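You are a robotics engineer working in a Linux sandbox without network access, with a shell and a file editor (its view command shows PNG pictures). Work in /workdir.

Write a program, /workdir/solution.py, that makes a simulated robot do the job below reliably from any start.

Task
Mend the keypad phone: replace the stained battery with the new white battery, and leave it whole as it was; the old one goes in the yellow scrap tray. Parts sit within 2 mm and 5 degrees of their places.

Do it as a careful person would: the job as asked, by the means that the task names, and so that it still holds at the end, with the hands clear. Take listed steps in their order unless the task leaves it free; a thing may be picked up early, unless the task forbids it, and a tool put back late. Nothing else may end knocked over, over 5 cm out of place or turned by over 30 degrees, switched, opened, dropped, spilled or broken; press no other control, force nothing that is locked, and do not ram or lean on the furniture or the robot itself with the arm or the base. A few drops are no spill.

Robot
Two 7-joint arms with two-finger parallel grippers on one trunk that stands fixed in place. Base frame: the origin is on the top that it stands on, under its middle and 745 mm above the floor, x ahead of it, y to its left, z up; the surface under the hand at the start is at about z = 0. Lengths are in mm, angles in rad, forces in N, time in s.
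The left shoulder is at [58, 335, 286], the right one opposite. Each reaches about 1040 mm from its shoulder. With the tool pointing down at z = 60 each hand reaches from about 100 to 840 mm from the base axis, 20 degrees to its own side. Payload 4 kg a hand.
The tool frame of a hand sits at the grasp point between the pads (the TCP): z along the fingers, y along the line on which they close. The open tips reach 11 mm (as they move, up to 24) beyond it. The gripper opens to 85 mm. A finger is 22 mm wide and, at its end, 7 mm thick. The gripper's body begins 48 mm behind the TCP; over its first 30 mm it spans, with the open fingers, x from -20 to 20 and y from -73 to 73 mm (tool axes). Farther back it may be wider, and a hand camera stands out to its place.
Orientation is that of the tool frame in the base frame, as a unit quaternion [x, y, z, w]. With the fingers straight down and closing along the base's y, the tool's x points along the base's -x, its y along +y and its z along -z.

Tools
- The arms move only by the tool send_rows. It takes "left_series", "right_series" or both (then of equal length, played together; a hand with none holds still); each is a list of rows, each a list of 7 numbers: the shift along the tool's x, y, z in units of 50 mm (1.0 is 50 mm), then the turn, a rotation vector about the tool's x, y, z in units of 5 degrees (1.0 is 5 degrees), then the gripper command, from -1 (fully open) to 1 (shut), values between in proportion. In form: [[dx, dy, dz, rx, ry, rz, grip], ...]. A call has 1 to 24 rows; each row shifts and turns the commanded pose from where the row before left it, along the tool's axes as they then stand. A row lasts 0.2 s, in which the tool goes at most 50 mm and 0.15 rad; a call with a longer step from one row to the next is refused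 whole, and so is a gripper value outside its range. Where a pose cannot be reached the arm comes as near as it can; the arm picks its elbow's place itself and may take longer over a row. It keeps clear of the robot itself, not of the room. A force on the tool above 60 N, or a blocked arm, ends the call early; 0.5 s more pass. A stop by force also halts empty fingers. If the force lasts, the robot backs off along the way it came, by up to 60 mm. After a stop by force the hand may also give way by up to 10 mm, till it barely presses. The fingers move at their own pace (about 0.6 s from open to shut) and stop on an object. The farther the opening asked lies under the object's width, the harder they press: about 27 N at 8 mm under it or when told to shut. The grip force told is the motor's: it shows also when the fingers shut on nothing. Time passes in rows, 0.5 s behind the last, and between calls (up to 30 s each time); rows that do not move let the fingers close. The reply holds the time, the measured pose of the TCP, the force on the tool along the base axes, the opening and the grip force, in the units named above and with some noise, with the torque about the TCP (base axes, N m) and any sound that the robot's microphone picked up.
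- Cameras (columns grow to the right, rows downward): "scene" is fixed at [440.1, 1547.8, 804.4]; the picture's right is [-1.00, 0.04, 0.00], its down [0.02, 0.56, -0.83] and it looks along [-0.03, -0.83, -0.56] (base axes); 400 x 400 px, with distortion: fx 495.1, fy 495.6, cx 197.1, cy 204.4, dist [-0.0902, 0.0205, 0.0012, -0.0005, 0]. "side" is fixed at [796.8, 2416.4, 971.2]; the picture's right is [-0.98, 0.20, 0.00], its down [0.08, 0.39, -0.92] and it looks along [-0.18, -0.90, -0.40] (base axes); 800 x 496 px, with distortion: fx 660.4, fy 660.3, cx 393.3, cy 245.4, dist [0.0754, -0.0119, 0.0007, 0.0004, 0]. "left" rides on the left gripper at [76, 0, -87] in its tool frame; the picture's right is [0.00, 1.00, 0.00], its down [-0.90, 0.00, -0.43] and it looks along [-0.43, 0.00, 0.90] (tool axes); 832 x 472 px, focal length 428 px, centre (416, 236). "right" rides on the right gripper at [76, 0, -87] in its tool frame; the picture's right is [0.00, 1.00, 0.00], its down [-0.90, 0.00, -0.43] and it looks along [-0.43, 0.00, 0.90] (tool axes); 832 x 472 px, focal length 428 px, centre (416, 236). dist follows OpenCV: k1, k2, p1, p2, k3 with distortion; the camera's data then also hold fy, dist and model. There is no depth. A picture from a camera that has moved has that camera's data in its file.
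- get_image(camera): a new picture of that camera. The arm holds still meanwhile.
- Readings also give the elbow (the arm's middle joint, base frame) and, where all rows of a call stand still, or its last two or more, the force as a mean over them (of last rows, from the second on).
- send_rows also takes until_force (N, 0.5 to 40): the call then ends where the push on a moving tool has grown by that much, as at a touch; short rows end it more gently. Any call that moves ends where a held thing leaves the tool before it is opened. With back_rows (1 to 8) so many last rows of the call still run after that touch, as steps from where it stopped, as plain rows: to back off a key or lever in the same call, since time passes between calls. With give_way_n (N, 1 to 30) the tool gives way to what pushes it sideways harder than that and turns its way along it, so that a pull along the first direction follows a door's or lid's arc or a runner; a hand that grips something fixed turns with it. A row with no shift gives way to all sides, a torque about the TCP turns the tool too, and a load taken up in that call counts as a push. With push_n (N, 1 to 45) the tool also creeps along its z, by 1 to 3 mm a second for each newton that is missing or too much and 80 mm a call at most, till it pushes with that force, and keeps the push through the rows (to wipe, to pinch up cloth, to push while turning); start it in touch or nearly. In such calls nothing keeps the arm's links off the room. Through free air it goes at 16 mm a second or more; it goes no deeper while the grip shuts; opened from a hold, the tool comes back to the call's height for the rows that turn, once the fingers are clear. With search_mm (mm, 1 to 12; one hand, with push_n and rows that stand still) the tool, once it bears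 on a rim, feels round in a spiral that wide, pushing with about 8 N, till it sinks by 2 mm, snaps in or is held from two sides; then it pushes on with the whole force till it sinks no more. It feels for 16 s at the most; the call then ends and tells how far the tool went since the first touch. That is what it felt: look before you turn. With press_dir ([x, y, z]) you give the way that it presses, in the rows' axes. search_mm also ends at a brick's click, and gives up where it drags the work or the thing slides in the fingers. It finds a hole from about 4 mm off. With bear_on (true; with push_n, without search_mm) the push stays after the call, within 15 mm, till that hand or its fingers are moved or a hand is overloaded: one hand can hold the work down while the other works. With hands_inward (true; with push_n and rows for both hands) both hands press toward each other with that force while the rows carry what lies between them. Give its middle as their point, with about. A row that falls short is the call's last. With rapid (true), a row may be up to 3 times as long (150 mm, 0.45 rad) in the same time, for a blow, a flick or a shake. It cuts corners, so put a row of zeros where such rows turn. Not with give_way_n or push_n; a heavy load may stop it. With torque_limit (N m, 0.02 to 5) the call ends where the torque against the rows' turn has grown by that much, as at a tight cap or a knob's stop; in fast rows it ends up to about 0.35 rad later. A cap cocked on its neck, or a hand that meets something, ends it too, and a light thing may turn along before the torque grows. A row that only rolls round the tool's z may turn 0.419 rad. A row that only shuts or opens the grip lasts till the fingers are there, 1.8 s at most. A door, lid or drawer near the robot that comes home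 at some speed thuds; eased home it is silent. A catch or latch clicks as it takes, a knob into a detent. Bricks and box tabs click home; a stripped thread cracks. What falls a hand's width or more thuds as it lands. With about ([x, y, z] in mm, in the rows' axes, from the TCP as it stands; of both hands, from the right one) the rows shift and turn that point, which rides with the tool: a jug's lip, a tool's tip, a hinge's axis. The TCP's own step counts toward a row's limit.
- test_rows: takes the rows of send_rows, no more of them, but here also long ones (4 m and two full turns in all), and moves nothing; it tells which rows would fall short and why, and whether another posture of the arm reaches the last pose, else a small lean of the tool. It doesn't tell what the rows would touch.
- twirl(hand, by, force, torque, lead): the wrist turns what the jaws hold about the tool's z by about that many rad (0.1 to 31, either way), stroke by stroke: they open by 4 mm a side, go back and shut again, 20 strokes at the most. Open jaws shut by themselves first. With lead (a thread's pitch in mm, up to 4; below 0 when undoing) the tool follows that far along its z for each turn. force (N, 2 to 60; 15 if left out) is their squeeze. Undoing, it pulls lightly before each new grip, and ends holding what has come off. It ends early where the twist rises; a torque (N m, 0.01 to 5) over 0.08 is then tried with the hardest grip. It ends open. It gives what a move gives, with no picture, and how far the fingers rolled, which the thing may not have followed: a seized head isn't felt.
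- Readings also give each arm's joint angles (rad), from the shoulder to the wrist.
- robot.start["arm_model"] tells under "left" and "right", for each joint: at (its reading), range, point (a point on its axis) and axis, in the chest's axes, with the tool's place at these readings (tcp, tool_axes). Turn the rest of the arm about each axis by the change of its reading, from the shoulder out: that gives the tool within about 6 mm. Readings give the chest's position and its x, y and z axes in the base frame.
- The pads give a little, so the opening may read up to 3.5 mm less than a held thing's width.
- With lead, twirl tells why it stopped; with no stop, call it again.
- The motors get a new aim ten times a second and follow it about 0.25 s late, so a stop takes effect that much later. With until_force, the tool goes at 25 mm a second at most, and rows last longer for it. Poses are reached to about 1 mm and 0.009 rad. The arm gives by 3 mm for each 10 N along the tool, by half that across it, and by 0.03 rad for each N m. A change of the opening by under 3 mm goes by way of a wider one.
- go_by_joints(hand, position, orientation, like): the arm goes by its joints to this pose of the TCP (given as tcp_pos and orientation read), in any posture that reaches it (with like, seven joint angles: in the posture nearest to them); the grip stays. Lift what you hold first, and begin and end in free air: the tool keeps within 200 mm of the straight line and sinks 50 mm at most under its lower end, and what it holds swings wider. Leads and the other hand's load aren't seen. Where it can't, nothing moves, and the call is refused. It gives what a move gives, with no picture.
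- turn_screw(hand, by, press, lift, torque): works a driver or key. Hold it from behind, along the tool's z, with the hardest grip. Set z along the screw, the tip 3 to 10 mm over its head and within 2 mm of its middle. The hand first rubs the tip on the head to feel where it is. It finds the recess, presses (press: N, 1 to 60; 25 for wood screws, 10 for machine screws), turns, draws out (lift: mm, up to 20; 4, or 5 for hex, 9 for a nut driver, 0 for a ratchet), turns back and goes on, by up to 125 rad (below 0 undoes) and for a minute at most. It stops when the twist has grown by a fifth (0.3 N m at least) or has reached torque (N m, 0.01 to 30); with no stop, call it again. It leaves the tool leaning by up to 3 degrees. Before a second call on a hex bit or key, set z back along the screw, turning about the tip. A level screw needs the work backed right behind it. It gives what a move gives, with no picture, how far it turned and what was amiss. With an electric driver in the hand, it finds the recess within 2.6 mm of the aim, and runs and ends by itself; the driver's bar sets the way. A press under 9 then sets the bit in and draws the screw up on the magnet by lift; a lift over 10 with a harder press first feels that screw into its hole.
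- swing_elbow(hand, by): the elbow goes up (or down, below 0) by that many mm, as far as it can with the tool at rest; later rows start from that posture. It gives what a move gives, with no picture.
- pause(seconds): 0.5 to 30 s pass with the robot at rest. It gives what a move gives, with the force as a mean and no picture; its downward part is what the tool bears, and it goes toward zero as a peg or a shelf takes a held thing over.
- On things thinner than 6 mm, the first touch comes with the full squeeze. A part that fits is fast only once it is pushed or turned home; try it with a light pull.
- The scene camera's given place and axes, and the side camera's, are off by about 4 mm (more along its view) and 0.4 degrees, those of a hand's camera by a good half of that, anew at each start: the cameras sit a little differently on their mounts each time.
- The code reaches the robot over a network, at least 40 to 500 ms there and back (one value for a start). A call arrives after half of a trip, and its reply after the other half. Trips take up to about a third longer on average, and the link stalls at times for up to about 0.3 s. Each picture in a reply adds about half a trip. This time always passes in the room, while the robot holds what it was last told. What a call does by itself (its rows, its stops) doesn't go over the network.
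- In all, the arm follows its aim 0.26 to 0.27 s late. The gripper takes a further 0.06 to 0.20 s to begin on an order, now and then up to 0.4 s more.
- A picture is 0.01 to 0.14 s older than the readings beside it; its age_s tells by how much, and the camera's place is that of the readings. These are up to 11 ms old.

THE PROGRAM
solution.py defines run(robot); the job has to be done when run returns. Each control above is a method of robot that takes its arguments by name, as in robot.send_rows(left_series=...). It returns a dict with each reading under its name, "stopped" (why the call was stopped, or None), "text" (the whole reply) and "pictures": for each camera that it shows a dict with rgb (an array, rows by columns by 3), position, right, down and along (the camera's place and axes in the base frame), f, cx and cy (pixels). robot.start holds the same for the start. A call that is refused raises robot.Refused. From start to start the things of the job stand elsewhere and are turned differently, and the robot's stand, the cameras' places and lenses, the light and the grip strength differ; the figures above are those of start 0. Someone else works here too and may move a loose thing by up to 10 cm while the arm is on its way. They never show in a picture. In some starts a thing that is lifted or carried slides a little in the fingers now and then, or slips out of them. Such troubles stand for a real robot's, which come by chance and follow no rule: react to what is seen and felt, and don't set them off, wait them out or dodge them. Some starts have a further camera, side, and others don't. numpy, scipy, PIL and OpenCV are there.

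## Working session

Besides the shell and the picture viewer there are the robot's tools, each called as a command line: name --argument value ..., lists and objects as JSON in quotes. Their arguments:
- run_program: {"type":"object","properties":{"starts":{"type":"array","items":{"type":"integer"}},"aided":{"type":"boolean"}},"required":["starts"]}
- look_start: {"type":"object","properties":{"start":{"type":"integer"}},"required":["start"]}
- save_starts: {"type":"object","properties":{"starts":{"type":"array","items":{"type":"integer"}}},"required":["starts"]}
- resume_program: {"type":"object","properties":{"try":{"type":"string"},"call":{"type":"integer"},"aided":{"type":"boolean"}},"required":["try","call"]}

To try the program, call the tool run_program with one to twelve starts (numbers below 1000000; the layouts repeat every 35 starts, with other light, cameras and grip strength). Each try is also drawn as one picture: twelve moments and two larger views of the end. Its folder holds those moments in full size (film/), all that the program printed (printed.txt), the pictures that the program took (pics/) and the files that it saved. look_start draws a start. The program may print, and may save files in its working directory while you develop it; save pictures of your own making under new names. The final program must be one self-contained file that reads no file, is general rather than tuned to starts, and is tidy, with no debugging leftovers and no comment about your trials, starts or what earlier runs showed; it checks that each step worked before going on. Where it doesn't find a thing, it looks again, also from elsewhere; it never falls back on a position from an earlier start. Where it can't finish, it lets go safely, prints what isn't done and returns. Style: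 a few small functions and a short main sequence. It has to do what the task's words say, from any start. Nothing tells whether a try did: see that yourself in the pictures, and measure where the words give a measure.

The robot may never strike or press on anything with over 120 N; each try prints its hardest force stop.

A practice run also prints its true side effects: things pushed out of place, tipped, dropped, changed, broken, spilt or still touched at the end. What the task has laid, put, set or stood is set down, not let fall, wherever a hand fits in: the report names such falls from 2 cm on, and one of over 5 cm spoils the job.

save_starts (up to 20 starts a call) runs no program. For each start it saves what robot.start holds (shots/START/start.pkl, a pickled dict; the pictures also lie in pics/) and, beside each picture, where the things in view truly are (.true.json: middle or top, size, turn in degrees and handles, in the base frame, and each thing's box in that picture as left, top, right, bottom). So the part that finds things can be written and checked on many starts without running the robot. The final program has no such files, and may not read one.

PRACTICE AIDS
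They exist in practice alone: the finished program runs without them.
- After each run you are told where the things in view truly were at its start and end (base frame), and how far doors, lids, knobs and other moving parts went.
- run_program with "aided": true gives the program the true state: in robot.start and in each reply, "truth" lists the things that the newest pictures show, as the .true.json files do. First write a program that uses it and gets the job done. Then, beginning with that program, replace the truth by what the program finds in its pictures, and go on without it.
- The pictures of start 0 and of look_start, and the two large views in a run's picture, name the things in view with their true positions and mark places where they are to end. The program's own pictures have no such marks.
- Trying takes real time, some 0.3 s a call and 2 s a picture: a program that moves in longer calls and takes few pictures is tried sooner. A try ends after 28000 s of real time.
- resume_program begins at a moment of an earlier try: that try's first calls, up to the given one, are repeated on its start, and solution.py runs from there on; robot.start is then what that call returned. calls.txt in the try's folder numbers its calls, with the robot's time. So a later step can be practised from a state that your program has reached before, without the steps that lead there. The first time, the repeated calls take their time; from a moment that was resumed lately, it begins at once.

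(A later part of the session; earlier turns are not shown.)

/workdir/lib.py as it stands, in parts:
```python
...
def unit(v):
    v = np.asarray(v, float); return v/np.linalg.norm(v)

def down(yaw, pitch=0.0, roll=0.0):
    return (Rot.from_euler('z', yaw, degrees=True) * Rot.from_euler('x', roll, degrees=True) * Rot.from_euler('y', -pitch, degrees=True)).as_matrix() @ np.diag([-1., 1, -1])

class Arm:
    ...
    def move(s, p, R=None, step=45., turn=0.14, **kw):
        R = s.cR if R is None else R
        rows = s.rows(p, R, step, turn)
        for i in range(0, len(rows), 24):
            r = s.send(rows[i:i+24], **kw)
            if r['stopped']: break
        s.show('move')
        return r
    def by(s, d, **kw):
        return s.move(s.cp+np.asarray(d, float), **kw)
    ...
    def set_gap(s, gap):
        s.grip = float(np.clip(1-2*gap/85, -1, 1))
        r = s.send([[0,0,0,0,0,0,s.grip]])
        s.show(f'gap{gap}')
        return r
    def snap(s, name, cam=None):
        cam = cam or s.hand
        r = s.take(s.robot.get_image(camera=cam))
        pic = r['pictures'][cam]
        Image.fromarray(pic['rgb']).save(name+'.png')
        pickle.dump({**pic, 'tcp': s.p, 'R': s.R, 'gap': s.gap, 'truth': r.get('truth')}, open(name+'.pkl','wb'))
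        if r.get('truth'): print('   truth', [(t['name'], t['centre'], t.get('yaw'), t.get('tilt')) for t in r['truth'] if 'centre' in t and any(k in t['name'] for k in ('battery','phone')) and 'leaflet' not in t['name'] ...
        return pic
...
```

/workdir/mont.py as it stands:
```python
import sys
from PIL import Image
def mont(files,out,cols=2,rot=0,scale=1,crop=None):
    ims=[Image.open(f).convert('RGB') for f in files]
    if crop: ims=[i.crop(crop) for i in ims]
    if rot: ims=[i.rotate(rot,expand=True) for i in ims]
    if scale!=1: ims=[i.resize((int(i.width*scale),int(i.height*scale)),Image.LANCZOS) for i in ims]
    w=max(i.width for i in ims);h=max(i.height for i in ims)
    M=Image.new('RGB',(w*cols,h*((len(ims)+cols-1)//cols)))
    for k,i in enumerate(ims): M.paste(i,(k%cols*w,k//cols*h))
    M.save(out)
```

run_program --starts '[0]' --aided true

```text
start 0: the program ran to its end; ended at 23 s after 21 calls; force stops 0; side effects: kp cover is still touched; picture: runs/006_start0/film.png
truly, at the start (base frame, mm): white battery middle [460.0, 722.0, 16.0], turned -108.0 degrees; keypad phone middle [463.0, 520.0, 30.0], turned -135.0 degrees; red battery cover middle [463.0, 520.0, 35.0], turned -135.0 degrees; yellow scrap tray top [325.0, 396.0, 4.0], turned -135.0 degrees; iron phone holder middle [463.0, 520.0, 15.0], turned -135.0 degrees; battery rest middle [460.0, 722.0, 7.0], turned -108.0 degrees; scrap tray middle [325.0, 396.0, 14.0], turned -135.0 degrees; battery leaflet middle [657.0, 329.0, 133.0], turned -132.0 degrees
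truly, at the end (base frame, mm): white battery middle [460.0, 722.0, 16.0], turned -108.0 degrees; keypad phone middle [463.0, 520.0, 30.0], turned -135.0 degrees; red battery cover middle [464.0, 520.0, 66.0], turned -135.0 degrees; stained battery middle [457.0, 513.0, 34.0], turned -135.0 degrees; yellow scrap tray top [325.0, 396.0, 4.0], turned -135.0 degrees; iron phone holder middle [463.0, 520.0, 15.0], turned -135.0 degrees; scrap tray middle [325.0, 396.0, 14.0], turned -135.0 degrees; battery rest middle [460.0, 722.0, 7.0], turned -108.0 degrees; battery leaflet middle [657.0, 329.0, 133.0], turned -132.0 degrees; small yellow plug middle [771.0, 769.0, 4.0], turned -135.0 degrees; yellow lead middle [700.0, 877.0, 2.0]; purple phone middle [880.0, 668.0, 40.0], turned -135.0 degrees
 -0.07  0.  ] gap 46.0 26.4 []
move t 12.9 cmd [463. 520.  57.] err [-0.4 -0.8  0.6] rot [ 0.26 -0.02 -0.03] f [ 0.4 -0.1 -0.3] tq [-0.03  0.   -0.03] gap 46.0 27.0 ['heard: pop']
move t 13.8 cmd [463.  520.   58.5] err [-1.6  0.4 -0. ] rot [ 0.26 -0.02 -0.18] f [-0.8  0.5 -0.1] tq [-0.03  0.    0.  ] gap 46.0 26.7 []
move t 14.8 cmd [463. 520.  60.] err [-0.3 -0.3 -0.3] rot [ 0.26 -0.02 -0.03] f [ 0.   0.1 -0.8] tq [-0.03  0.    0.  ] gap 46.0 26.7 []
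move t 15.8 cmd [463.  520.   61.5] err [-0.8 -0.1  0.3] rot [ 0.26 -0.02 -0.03] f [-0.3 -0.2 -0.5] tq [0.   0.03 0.  ] gap 46.0 26.9 []
move t 16.8 cmd [463. 520.  63.] err [-1.1 -0.2  0.1] rot [ 0.26 -0.02 -0.03] f [ 0.8 -0.3 -0.6] tq [ 0.03 -0.03  0.  ] gap 46.0 26.5 []
move t 17.7 cmd [463.  520.   64.5] err [ 0.   0.5 -0.4] rot [ 0.26 -0.02 -0.03] f [-0.2 -0.3 -0.8] tq [0.02 0.   0.02] gap 46.0 26.6 []
move t 18.8 cmd [463. 520.  66.] err [-0.5 -0.3 -0.8] rot [ 0.26 -0.02 -0.03] f [-0.8 -0.7 -0.2] tq [ 0.01  0.01 -0.04] gap 46.0 27.0 []
   truth [('white battery', [460.0, 722.0, 16.0], -108.0, 0), ('keypad phone', [463.0, 520.0, 30.0], -135.0, 0), ('red battery cover', [463.0, 520.0, 45.0], -135.0, 0), ('iron phone holder', [463.0, 520.0, 15.0], -135.0, 0), ('battery rest', [460.0, 722.0, 7.0], -108.0, 0), ('purple phone', [880.0, 668.0, 40.0], -135.0, 0)]
   truth [('white battery', [460.0, 722.0, 16.0], -108.0, 0), ('keypad phone', [463.0, 520.0, 30.0], -135.0, 0), ('red battery cover', [463.0, 520.0, 45.0], -135.0, 0), ('iron phone holder', [463.0, 520.0, 15.0], -135.0, 0), ('battery rest', [460.0, 722.0, 7.0], -108.0, 0), ('purple phone', [880.0, 668.0, 40.0], -135.0, 0)]
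move t 21.8 cmd [463. 520.  86.] err [ 0.7 -0.2  0.3] rot [ 0.15 -0.06 -0.03] f [ 0.6  0.  -0.6] tq [-0.02 -0.01  0.01] gap 46.0 26.5 []
   truth [('white battery', [460.0, 722.0, 16.0], -108.0, 0), ('keypad phone', [463.0, 520.0, 30.0], -135.0, 0), ('red battery cover', [464.0, 521.0, 66.0], -135.0, 0), ('iron phone holder', [463.0, 520.0, 15.0], -135.0, 0), ('battery rest', [460.0, 722.0, 7.0], -108.0, 0), ('purple phone', [880.0, 668.0, 40.0], -135.0, 0)]
   truth [('white battery', [460.0, 722.0, 16.0], -108.0, 0), ('keypad phone', [463.0, 520.0, 30.0], -135.0, 0), ('red battery cover', [464.0, 521.0, 66.0], -135.0, 0), ('stained battery', [457.0, 513.0, 34.0], -135.0, 0), ('iron phone holder', [463.0, 520.0, 15.0], -135.0, 0), ('battery rest', [460.0, 722.0, 7.0], -108.0, 0), ('purple phone', [880.0, 668.0, 40.0], -135.0, 0)]
```

```bash
cd /workdir; d=$(ls -d runs/* | tail -1); head -20 $d/printed.txt; python3 -c "
from mont import *
d='$d/'
mont([d+f'{c}.png' for c in ['pre','grip','lift','lift2','lift_s','lift2_s']],'v1.png',2,0)
"
```

```text
move t 2.1 cmd [463. 520. 200.] err [ 2.2 -1.9 -1.3] rot [-0.04  0.11 -0.18] f [ 1.1  0.6 -1.3] tq [-0.06  0.08 -0.01] gap 85.1 0.1 []
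gap60 t 3.5 cmd [463. 520. 200.] err [ 2.  -1.6 -1.6] rot [ 0.11  0.04 -0.03] f [-1.1 -1.5  0.2] tq [0.   0.01 0.01] gap 60.3 0.1 []
move t 4.9 cmd [463. 520.  70.] err [ 0.2 -0.6 -1.5] rot [ 0.06  0.15 -0.03] f [ 0.3  0.2 -0.5] tq [-0.02  0.02  0.01] gap 60.3 0.0 []
move t 6.5 cmd [463. 520.  54.] err [-1.3 -0.4 -0.2] rot [ 0.06  0.15 -0.03] f [-0.5  0.1 -0.3] tq [-0.02 -0.07 -0.03] gap 60.3 0.1 []
   truth [('white battery', [460.0, 722.0, 16.0], -108.0, 0), ('keypad phone', [463.0, 520.0, 30.0], -135.0, 0), ('red battery cover', [463.0, 520.0, 35.0], -135.0, 0), ('iron phone holder', [463.0, 520.0, 15.0], -135.0, 0), ('battery rest', [460.0, 722.0, 7.0], -108.0, 0), ('purple phone', [880.0, 668.0, 40.0], -135.0, 0)]
gap0 t 8.8 cmd [463. 520.  54.] err [-0.6 -0.8  0.7] rot [ 0.26 -0.02 -0.03] f [ 0.7 -0.7  0.6] tq [-0.03 -0.02  0.01] gap 46.0 26.7 []
pause t 10.2 cmd [463. 520.  54.] err [-0.6 -0.8  0.7] rot [ 0.26 -0.02 -0.03] f [0.3 0.4 1.1] tq [-0.01  0.   -0.04] gap 46.0 26.9 []
   truth [('white battery', [460.0, 722.0, 16.0], -108.0, 0), ('keypad phone', [463.0, 520.0, 30.0], -135.0, 0), ('red battery cover', [463.0, 520.0, 35.0], -135.0, 0), ('iron phone holder', [463.0, 520.0, 15.0], -135.0, 0), ('battery rest', [460.0, 722.0, 7.0], -108.0, 0), ('purple phone', [880.0, 668.0, 40.0], -135.0, 0)]
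move t 11.9 cmd [463.  520.   55.5] err [-0.6 -0.8 -0.8] rot [ 0.26 -0.02 -0.03] f [ 0.7  0.5 -2.2] tq [ 0.03 -0.07  0.  ] gap 46.0 26.4 []
move t 12.9 cmd [463. 520.  57.] err [-0.4 -0.8  0.6] rot [ 0.26 -0.02 -0.03] f [ 0.4 -0.1 -0.3] tq [-0.03  0.   -0.03] gap 46.0 27.0 ['heard: pop']
move t 13.8 cmd [463.  520.   58.5] err [-1.6  0.4 -0. ] rot [ 0.26 -0.02 -0.18] f [-0.8  0.5 -0.1] tq [-0.03  0.    0.  ] gap 46.0 26.7 []
move t 14.8 cmd [463. 520.  60.] err [-0.3 -0.3 -0.3] rot [ 0.26 -0.02 -0.03] f [ 0.   0.1 -0.8] tq [-0.03  0.    0.  ] gap 46.0 26.7 []
move t 15.8 cmd [463.  520.   61.5] err [-0.8 -0.1  0.3] rot [ 0.26 -0.02 -0.03] f [-0.3 -0.2 -0.5] tq [0.   0.03 0.  ] gap 46.0 26.9 []
move t 16.8 cmd [463. 520.  63.] err [-1.1 -0.2  0.1] rot [ 0.26 -0.02 -0.03] f [ 0.8 -0.3 -0.6] tq [ 0.03 -0.03  0.  ] gap 46.0 26.5 []
move t 17.7 cmd [463.  520.   64.5] err [ 0.   0.5 -0.4] rot [ 0.26 -0.02 -0.03] f [-0.2 -0.3 -0.8] tq [0.02 0.   0.02] gap 46.0 26.6 []
move t 18.8 cmd [463. 520.  66.] err [-0.5 -0.3 -0.8] rot [ 0.26 -0.02 -0.03] f [-0.8 -0.7 -0.2] tq [ 0.01  0.01 -0.04] gap 46.0 27.0 []
   truth [('white battery', [460.0, 722.0, 16.0], -108.0, 0), ('keypad phone', [463.0, 520.0, 30.0], -135.0, 0), ('red battery cover', [463.0, 520.0, 45.0], -135.0, 0), ('iron phone holder', [463.0, 520.0, 15.0], -135.0, 0), ('battery rest', [460.0, 722.0, 7.0], -108.0, 0), ('purple phone', [880.0, 668.0, 40.0], -135.0, 0)]
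   truth [('white battery', [460.0, 722.0, 16.0], -108.0, 0), ('keypad phone', [463.0, 520.0, 30.0], -135.0, 0), ('red battery cover', [463.0, 520.0, 45.0], -135.0, 0), ('iron phone holder', [463.0, 520.0, 15.0], -135.0, 0), ('battery rest', [460.0, 722.0, 7.0], -108.0, 0), ('purple phone', [880.0, 668.0, 40.0], -135.0, 0)]
move t 21.8 cmd [463. 520.  86.] err [ 0.7 -0.2  0.3] rot [ 0.15 -0.06 -0.03] f [ 0.6  0.  -0.6] tq [-0.02 -0.01  0.01] gap 46.0 26.5 []
   truth [('white battery', [460.0, 722.0, 16.0], -108.0, 0), ('keypad phone', [463.0, 520.0, 30.0], -135.0, 0), ('red battery cover', [464.0, 521.0, 66.0], -135.0, 0), ('iron phone holder', [463.0, 520.0, 15.0], -135.0, 0), ('battery rest', [460.0, 722.0, 7.0], -108.0, 0), ('purple phone', [880.0, 668.0, 40.0], -135.0, 0)]
```

View /workdir/v1.png

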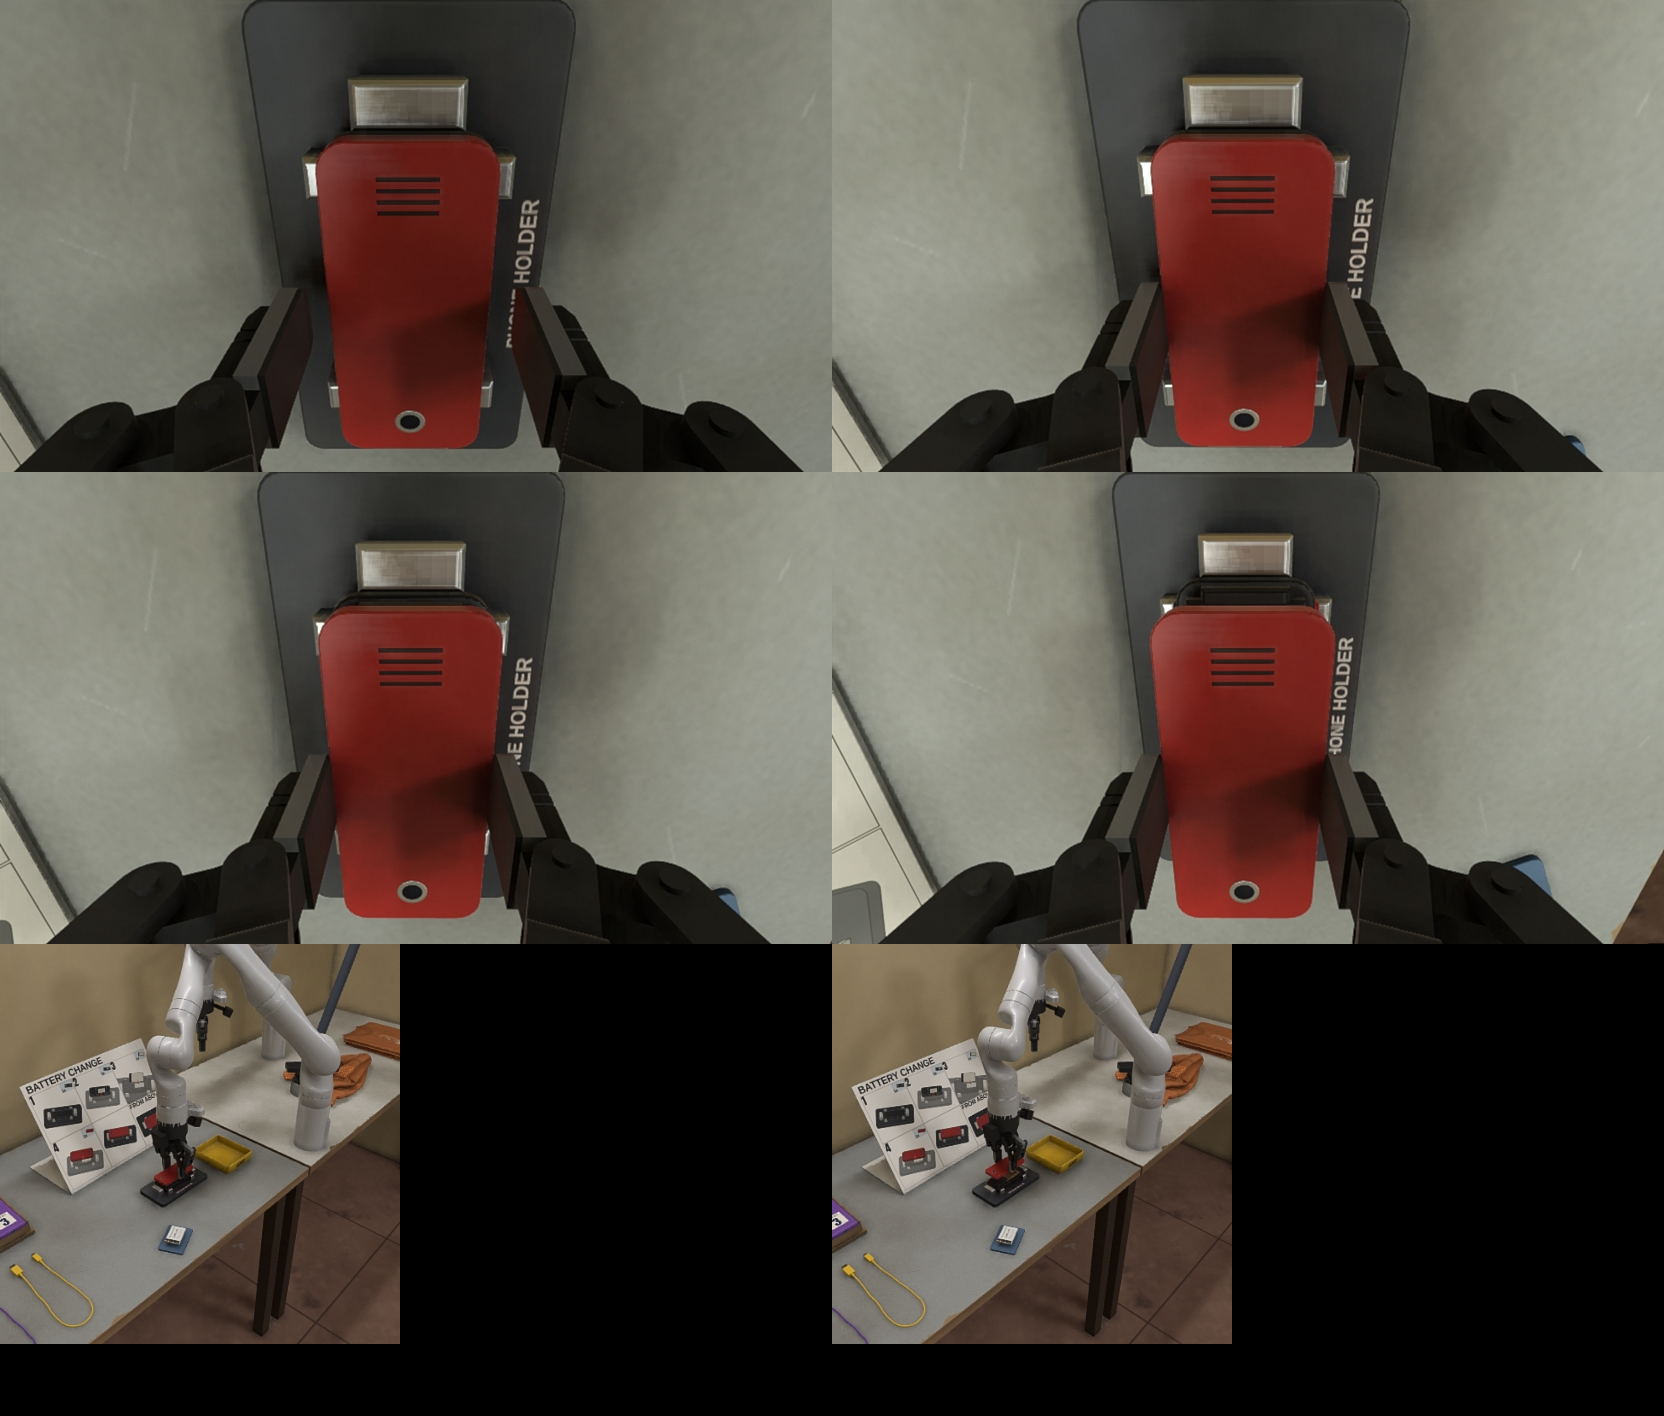

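```bash
cd /workdir; cat > e4.py <<'E'
def run(robot):
    a = Arm(robot, 'left')
    R = down(45)
    C = np.array([463,520,0.]); U = unit([1,1,0]); V = unit([-1,1,0]); Z = np.array([0,0,1.])
    P = lambda u,v,z: C+u*U+v*V+z*Z
    a.move(P(0,0,200), R)
    a.set_gap(60)
    a.move(P(0,0,70), R)
    a.move(P(0,0,54), R, step=5)
    a.set_gap(0)
    a.by([0,0,8], step=1)
    a.by([0,0,40], step=10)
    a.move(P(-50,120,100), step=20)
    a.move(P(-50,120,35), step=20)
    a.move(P(-50,120,15), step=2, until_force=3)
    a.set_gap(60)
    a.move(P(-50,120,100)); a.snap('cov')
    a.set_gap(85)
    a.move(P(0,0,100)); a.snap('a')
    a.move(P(-10,0,60)); a.snap('b')
    a.move(P(0,0,100), down(-45))
    a.move(P(-10,0,60), down(-45)); a.snap('c')
    a.move(P(-10,-10,62), down(-45, 35)); a.snap('d')
    a.move(P(-10,0,100), down(45))
    a.move(P(20,0,60), down(45, -25)); a.snap('e')
    a.move(P(0,0,62), down(45, 30)); a.snap('f')
    a.move(P(0,0,100), down(45))
    a.move(P(-9,0,70), down(45))
    a.set_gap(44)
    a.move(P(-9,0,40), step=2, until_force=3); a.snap('g')
    a.by([0,0,1])
    a.set_gap(0); a.snap('h')
    for i in range(5):
        a.by([0,0,1.5])
    a.snap('i')
    a.by([0,0,40], step=10)
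    a.snap('j')
    a.move(P(-185,10,100), step=20); a.snap('k')
    a.move(P(-185,10,45), step=20)
    a.move(P(-185,10,15), step=2, until_force=3)
    a.set_gap(50)
    a.move(P(-185,10,100)); a.snap('l')
    a.set_gap(85)
    a.move(P(0,0,100)); a.snap('a2')
    a.move(P(-10,0,60)); a.snap('b2')
    a.move(P(0,0,100), down(-45))
    a.move(P(-10,0,60), down(-45)); a.snap('c2')
    a.move(P(-10,-10,62), down(-45, 35)); a.snap('d2')
    a.move(P(-10,0,100), down(45))
    a.move(P(20,0,60), down(45, -25)); a.snap('e2')
    a.move(P(0,0,62), down(45, 30)); a.snap('f2')
    a.move(P(0,0,100), down(45))
E
cat lib.py e4.py > solution.py
```

```text
(no output)
```

run_program --starts '[0]' --aided true

```text
start 0: the program ran to its end; ended at 99 s after 67 calls; force stops 0; side effects: none; picture: runs/007_start0/film.png
truly, at the start (base frame, mm): white battery middle [460.0, 722.0, 16.0], turned -108.0 degrees; keypad phone middle [463.0, 520.0, 30.0], turned -135.0 degrees; red battery cover middle [463.0, 520.0, 35.0], turned -135.0 degrees; yellow scrap tray top [325.0, 396.0, 4.0], turned -135.0 degrees; iron phone holder middle [463.0, 520.0, 15.0], turned -135.0 degrees; battery rest middle [460.0, 722.0, 7.0], turned -108.0 degrees; scrap tray middle [325.0, 396.0, 14.0], turned -135.0 degrees; battery leaflet middle [657.0, 329.0, 133.0], turned -132.0 degrees
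truly, at the end (base frame, mm): white battery middle [460.0, 722.0, 16.0], turned -108.0 degrees; keypad phone middle [463.0, 520.0, 30.0], turned -135.0 degrees; red battery cover middle [344.0, 569.0, 4.0], turned -135.0 degrees; stained battery middle [325.0, 396.0, 7.0], turned -135.0 degrees; yellow scrap tray top [325.0, 396.0, 4.0], turned -135.0 degrees; iron phone holder middle [463.0, 520.0, 15.0], turned -135.0 degrees; scrap tray middle [325.0, 396.0, 14.0], turned -135.0 degrees; battery rest middle [460.0, 722.0, 7.0], turned -108.0 degrees; battery leaflet middle [657.0, 329.0, 133.0], turned -132.0 degrees; small yellow plug middle [771.0, 769.0, 4.0], turned -135.0 degrees; yellow lead middle [700.0, 877.0, 2.0]; purple phone middle [880.0, 668.0, 40.0], turned -135.0 degrees
35.0, 0), ('red battery cover', [344.0, 569.0, 4.0], -135.0, 0), ('iron phone holder', [463.0, 520.0, 15.0], -135.0, 0), ('battery rest', [460.0, 722.0, 7.0], -108.0, 0)]
move t 83.4 cmd [463. 520. 100.] err [0.3 0.4 0. ] rot [ 0.02 -0.26  0.03] f [0.4 1.1 0. ] tq [ 0.   -0.01 -0.03] gap 85.0 0.0 []
move t 84.5 cmd [455.93 512.93  60.  ] err [2.77 2.77 0.6 ] rot [ 0.17 -0.19  0.03] f [-1.1 -0.4 -0.2] tq [ 0.01 -0.01 -0.02] gap 85.0 0.0 []
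   truth [('white battery', [460.0, 722.0, 16.0], -108.0, 0), ('keypad phone', [463.0, 520.0, 30.0], -135.0, 0), ('red battery cover', [344.0, 569.0, 4.0], -135.0, 0), ('stained battery', [325.0, 396.0, 7.0], -135.0, 0), ('iron phone holder', [463.0, 520.0, 15.0], -135.0, 0), ('battery rest', [460.0, 722.0, 7.0], -108.0, 0), ('purple phone', [880.0, 668.0, 40.0], -135.0, 0)]
move t 87.1 cmd [463.   505.86  62.  ] err [ 0.2   0.74 -0.4 ] rot [ 0.09 -0.06 -0.02] f [-0.3  0.4 -0.3] tq [ 0.    0.   -0.05] gap 85.0 0.2 []
   truth [('white battery', [460.0, 722.0, 16.0], -108.0, 0), ('keypad phone', [463.0, 520.0, 30.0], -135.0, 0), ('red battery cover', [344.0, 569.0, 4.0], -135.0, 0), ('iron phone holder', [463.0, 520.0, 15.0], -135.0, 0), ('battery rest', [460.0, 722.0, 7.0], -108.0, 0), ('purple phone', [880.0, 668.0, 40.0], -135.0, 0)]
move t 91.0 cmd [455.93 512.93 100.  ] err [ 1.17 -0.93 -0.4 ] rot [ 0.11  0.04 -0.03] f [ 0.   0.9 -0.3] tq [-0.02  0.03  0.  ] gap 85.0 0.1 []
move t 92.6 cmd [477.14 534.14  60.  ] err [ 0.76  0.56 -0.3 ] rot [-0.43  0.08  0.13] f [-0.8  0.2  0.5] tq [-0.05  0.01  0.01] gap 85.0 0.1 []
   truth [('white battery', [460.0, 722.0, 16.0], -108.0, 0), ('keypad phone', [463.0, 520.0, 30.0], -135.0, 0), ('red battery cover', [344.0, 569.0, 4.0], -135.0, 0), ('iron phone holder', [463.0, 520.0, 15.0], -135.0, 0), ('battery rest', [460.0, 722.0, 7.0], -108.0, 0), ('purple phone', [880.0, 668.0, 40.0], -135.0, 0)]
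move t 95.9 cmd [463. 520.  62.] err [-0.2 -0.6 -0.6] rot [0.19 0.21 0.05] f [ 0.7  0.3 -0.3] tq [-0.01  0.01  0.  ] gap 85.0 0.1 []
   truth [('white battery', [460.0, 722.0, 16.0], -108.0, 0), ('keypad phone', [463.0, 520.0, 30.0], -135.0, 0), ('red battery cover', [344.0, 569.0, 4.0], -135.0, 0), ('iron phone holder', [463.0, 520.0, 15.0], -135.0, 0), ('battery rest', [460.0, 722.0, 7.0], -108.0, 0), ('purple phone', [880.0, 668.0, 40.0], -135.0, 0)]
move t 99.1 cmd [463. 520. 100.] err [-0.3 -0.2 -1.6] rot [ 0.04 -0.11 -0.03] f [-0.7 -0.5 -0.6] tq [-0.03 -0.05  0.02] gap 85.0 0.1 []
```

```bash
cd /workdir; d=$(ls -d runs/* | tail -1); grep -v truth $d/printed.txt | cut -c1-230 | sed -n '5,42p'; python3 -c "
from mont import *
d='$d/'
mont([d+f'{c}.png' for c in 'abcdef'],'v1.png',2,0,1.6,(166,0,666,400))
mont([d+f'{c}2.png' for c in 'abcdef'],'v2.png',2,0,1.6,(166,0,666,400))
mont([d+f'{c}.png' for c in ['cov','g','h','j','k','l']],'v3.png',2,0)
"
```

```text
gap0 t 8.2 cmd [463. 520.  54.] err [-0.1 -0.6  0.4] rot [-0.04  0.11 -0.03] f [0.8 0.1 1. ] tq [-0.03  0.01  0.01] gap 45.9 26.4 []
move t 10.6 cmd [463. 520.  62.] err [ 0.7 -1.  -0.6] rot [-0.04  0.11 -0.03] f [0.3 0.5 0.9] tq [0.05 0.   0.04] gap 45.9 26.6 ['heard: pop']
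move t 12.4 cmd [463. 520. 102.] err [ 0.4 -0.3  0.3] rot [-0.04  0.11  0.08] f [ 0.7 -1.1 -0.2] tq [-0.01 -0.03  0.02] gap 45.9 26.6 []
move t 14.6 cmd [342.79 569.5  100.  ] err [ 2.01  0.6  -1.8 ] rot [ 0.11  0.04 -0.03] f [0.7 0.  0.1] tq [ 0.02 -0.01  0.03] gap 45.9 26.8 []
move t 16.2 cmd [342.79 569.5   35.  ] err [ 0.21 -1.   -0.6 ] rot [-0.04  0.11 -0.03] f [-0.3  0.1  0.1] tq [0.   0.   0.03] gap 45.9 26.2 []
move t 18.7 cmd [342.79 569.5   23.3 ] err [ 0.91 -0.3   0.  ] rot [-0.04  0.11 -0.03] f [-0.7 -0.1  0.8] tq [ 0.    0.03 -0.02] gap 45.9 26.5 ["stopped in row 9 (left hand): the force on the tool changed by as much as was asked; 
gap60 t 19.9 cmd [342.79 569.5   23.3 ] err [ 0.81 -0.4  -0.1 ] rot [-0.04  0.11 -0.03] f [0.1 0.7 0. ] tq [-0.02 -0.05  0.01] gap 60.5 0.0 []
move t 21.2 cmd [342.79 569.5  100.  ] err [ 1.71  0.3  -1.6 ] rot [ 0.11  0.04 -0.03] f [ 0.  -0.6 -0.1] tq [ 0.02  0.01 -0.01] gap 60.5 0.0 []
gap85 t 23.1 cmd [342.79 569.5  100.  ] err [ 1.61  0.6  -1.7 ] rot [-0.04  0.11 -0.03] f [ 0.9 -0.1 -1. ] tq [-0.02 -0.03 -0.03] gap 85.2 0.0 []
move t 24.7 cmd [463. 520. 100.] err [2.  0.2 0.4] rot [-0.19  0.17  0.08] f [-0.1 -0.4 -0.1] tq [ 0.02  0.   -0.02] gap 85.2 0.1 []
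move t 26.4 cmd [455.93 512.93  60.  ] err [ 1.37 -1.33  0.1 ] rot [-0.15  0.06 -0.03] f [ 0.6  0.  -0.3] tq [-0.01 -0.04 -0.01] gap 85.2 0.1 []
move t 30.2 cmd [463. 520. 100.] err [-0.1  0.8  0.2] rot [0.26 0.02 0.03] f [ 0.4  0.6 -0.4] tq [-0.02  0.03 -0.02] gap 85.2 0.1 []
move t 31.2 cmd [455.93 512.93  60.  ] err [ 0.77 -0.53  0.4 ] rot [ 0.26  0.02 -0.08] f [-0.5  0.3  0.8] tq [ 0.02 -0.02  0.01] gap 85.2 0.2 []
move t 33.7 cmd [463.   505.86  62.  ] err [0.2  0.04 0.1 ] rot [0.03 0.25 0.22] f [ 1.2  0.8 -0.6] tq [-0.01  0.02  0.  ] gap 85.2 0.0 []
move t 37.7 cmd [455.93 512.93 100.  ] err [-0.63  0.17 -1.3 ] rot [-0.04  0.11 -0.03] f [-0.2  1.4  0.5] tq [-0.1  -0.04  0.  ] gap 85.2 0.1 []
move t 39.3 cmd [477.14 534.14  60.  ] err [ 0.46 -1.64 -0.5 ] rot [-0.35  0.13  0.25] f [0.6 0.  0.1] tq [ 0.03 -0.01  0.  ] gap 85.2 0.1 []
move t 42.8 cmd [463. 520.  62.] err [-0.  -0.8 -0.4] rot [0.23 0.11 0.04] f [ 0.  -0.1 -0.3] tq [ 0.    0.   -0.02] gap 85.2 0.1 []
move t 46.2 cmd [463. 520. 100.] err [-0.2 -0.1  0.4] rot [-0.11 -0.04 -0.03] f [ 0.5 -0.2  0.2] tq [ 0.03 -0.01  0.01] gap 85.2 0.0 []
move t 47.2 cmd [456.64 513.64  70.  ] err [-0.24 -0.74 -0.  ] rot [ 0.    0.   -0.03] f [ 0.  -0.3 -0.6] tq [ 0.   -0.02 -0.04] gap 85.2 0.1 []
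gap44 t 48.6 cmd [456.64 513.64  70.  ] err [-0.04 -1.24  0.3 ] rot [ 0.15 -0.06 -0.03] f [ 0.1  0.  -0.4] tq [ 0.   -0.01  0.04] gap 43.9 0.1 []
move t 51.6 cmd [456.64 513.64  52.8 ] err [-0.74  0.36  0.  ] rot [ 0.15 -0.06 -0.03] f [-0.3  0.3  0.9] tq [-0.01  0.01 -0.02] gap 43.9 0.0 ["stopped in row 11 (left hand): the force on the tool changed by as much as was asked; 
move t 53.2 cmd [456.64 513.64  53.8 ] err [0.06 0.16 0.6 ] rot [ 0.15 -0.06 -0.03] f [-0.3 -0.1 -0.8] tq [-0.01  0.02  0.04] gap 43.9 0.2 []
gap0 t 54.8 cmd [456.64 513.64  53.8 ] err [-0.24  0.16  0.6 ] rot [ 0.    0.   -0.03] f [1.4 0.  0.1] tq [ 0.   -0.02 -0.03] gap 34.1 26.6 []
move t 56.4 cmd [456.64 513.64  55.3 ] err [-0.14 -0.14 -0.2 ] rot [ 0.    0.   -0.03] f [-0.7  0.1 -0.2] tq [0. 0. 0.] gap 34.1 27.2 []
move t 57.4 cmd [456.64 513.64  56.8 ] err [-0.34  0.16  0.5 ] rot [ 0.    0.   -0.03] f [-0.3  0.4  1.4] tq [ 0.   -0.01  0.01] gap 34.1 26.6 []
move t 58.4 cmd [456.64 513.64  58.3 ] err [0.06 0.26 0.1 ] rot [ 0.    0.   -0.03] f [-0.7  0.  -0.8] tq [ 0.01 -0.03  0.01] gap 34.1 26.8 []
move t 59.4 cmd [456.64 513.64  59.8 ] err [0.36 0.06 0.4 ] rot [ 0.    0.   -0.03] f [-0.7 -0.6 -0.5] tq [0.   0.   0.01] gap 34.1 26.7 []
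move t 60.4 cmd [456.64 513.64  61.3 ] err [ 0.06  1.36 -0.3 ] rot [ 0.    0.   -0.03] f [-0.4  0.5 -0.3] tq [ 0.   -0.01  0.01] gap 34.1 26.5 []
move t 62.8 cmd [456.64 513.64 101.3 ] err [ 0.86 -0.64  1.4 ] rot [ 0.04 -0.11 -0.03] f [-0.3 -0.1 -0.3] tq [ 0.01  0.02 -0.03] gap 34.1 27.0 []
move t 66.2 cmd [325.11 396.26 100.  ] err [-1.21  0.24  0.4 ] rot [ 0.04 -0.11 -0.03] f [ 0.4 -0.7  0.3] tq [ 0.02  0.   -0.02] gap 34.1 26.6 []
move t 68.2 cmd [325.11 396.26  45.  ] err [-0.01 -1.16  2.1 ] rot [ 0.11  0.04 -0.03] f [ 0.5 -0.1  0.7] tq [ 0.03  0.02 -0.02] gap 34.1 27.0 []
move t 71.4 cmd [325.11 396.26  27.1 ] err [ 0.39 -0.26  0.  ] rot [ 0.    0.   -0.03] f [0.2 0.1 1.3] tq [-0.02  0.    0.04] gap 34.1 26.8 ["stopped in row 12 (left hand): the force on the tool changed by as much as was asked; th
gap50 t 72.8 cmd [325.11 396.26  27.1 ] err [ 0.39 -0.26 -0.1 ] rot [ 0.    0.   -0.03] f [-0.1  0.1  0.4] tq [-0.01  0.    0.03] gap 50.0 0.1 []
move t 74.0 cmd [325.11 396.26 100.  ] err [1.29 1.74 0.4 ] rot [ 0.15 -0.06 -0.03] f [ 0.2 -0.6 -0.5] tq [0.05 0.01 0.  ] gap 50.0 0.0 []
gap85 t 76.1 cmd [325.11 396.26 100.  ] err [1.19 1.84 0.  ] rot [ 0.    0.   -0.03] f [ 0.4  0.6 -0.3] tq [-0.02  0.01 -0.02] gap 85.0 0.0 []
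move t 77.9 cmd [463. 520. 100.] err [ 0.1  1.8 -1.6] rot [-0.09  0.21 -0.03] f [ 0.9  0.4 -0.5] tq [-0.03  0.02 -0.02] gap 85.0 0.1 []
move t 79.5 cmd [455.93 512.93  60.  ] err [ 1.17  1.27 -3.4 ] rot [ 0.    0.   -0.03] f [-0.3  0.8  0.2] tq [-0.03  0.01 -0.01] gap 85.0 0.0 []
move t 83.4 cmd [463. 520. 100.] err [0.3 0.4 0. ] rot [ 0.02 -0.26  0.03] f [0.4 1.1 0. ] tq [ 0.   -0.01 -0.03] gap 85.0 0.0 []
```

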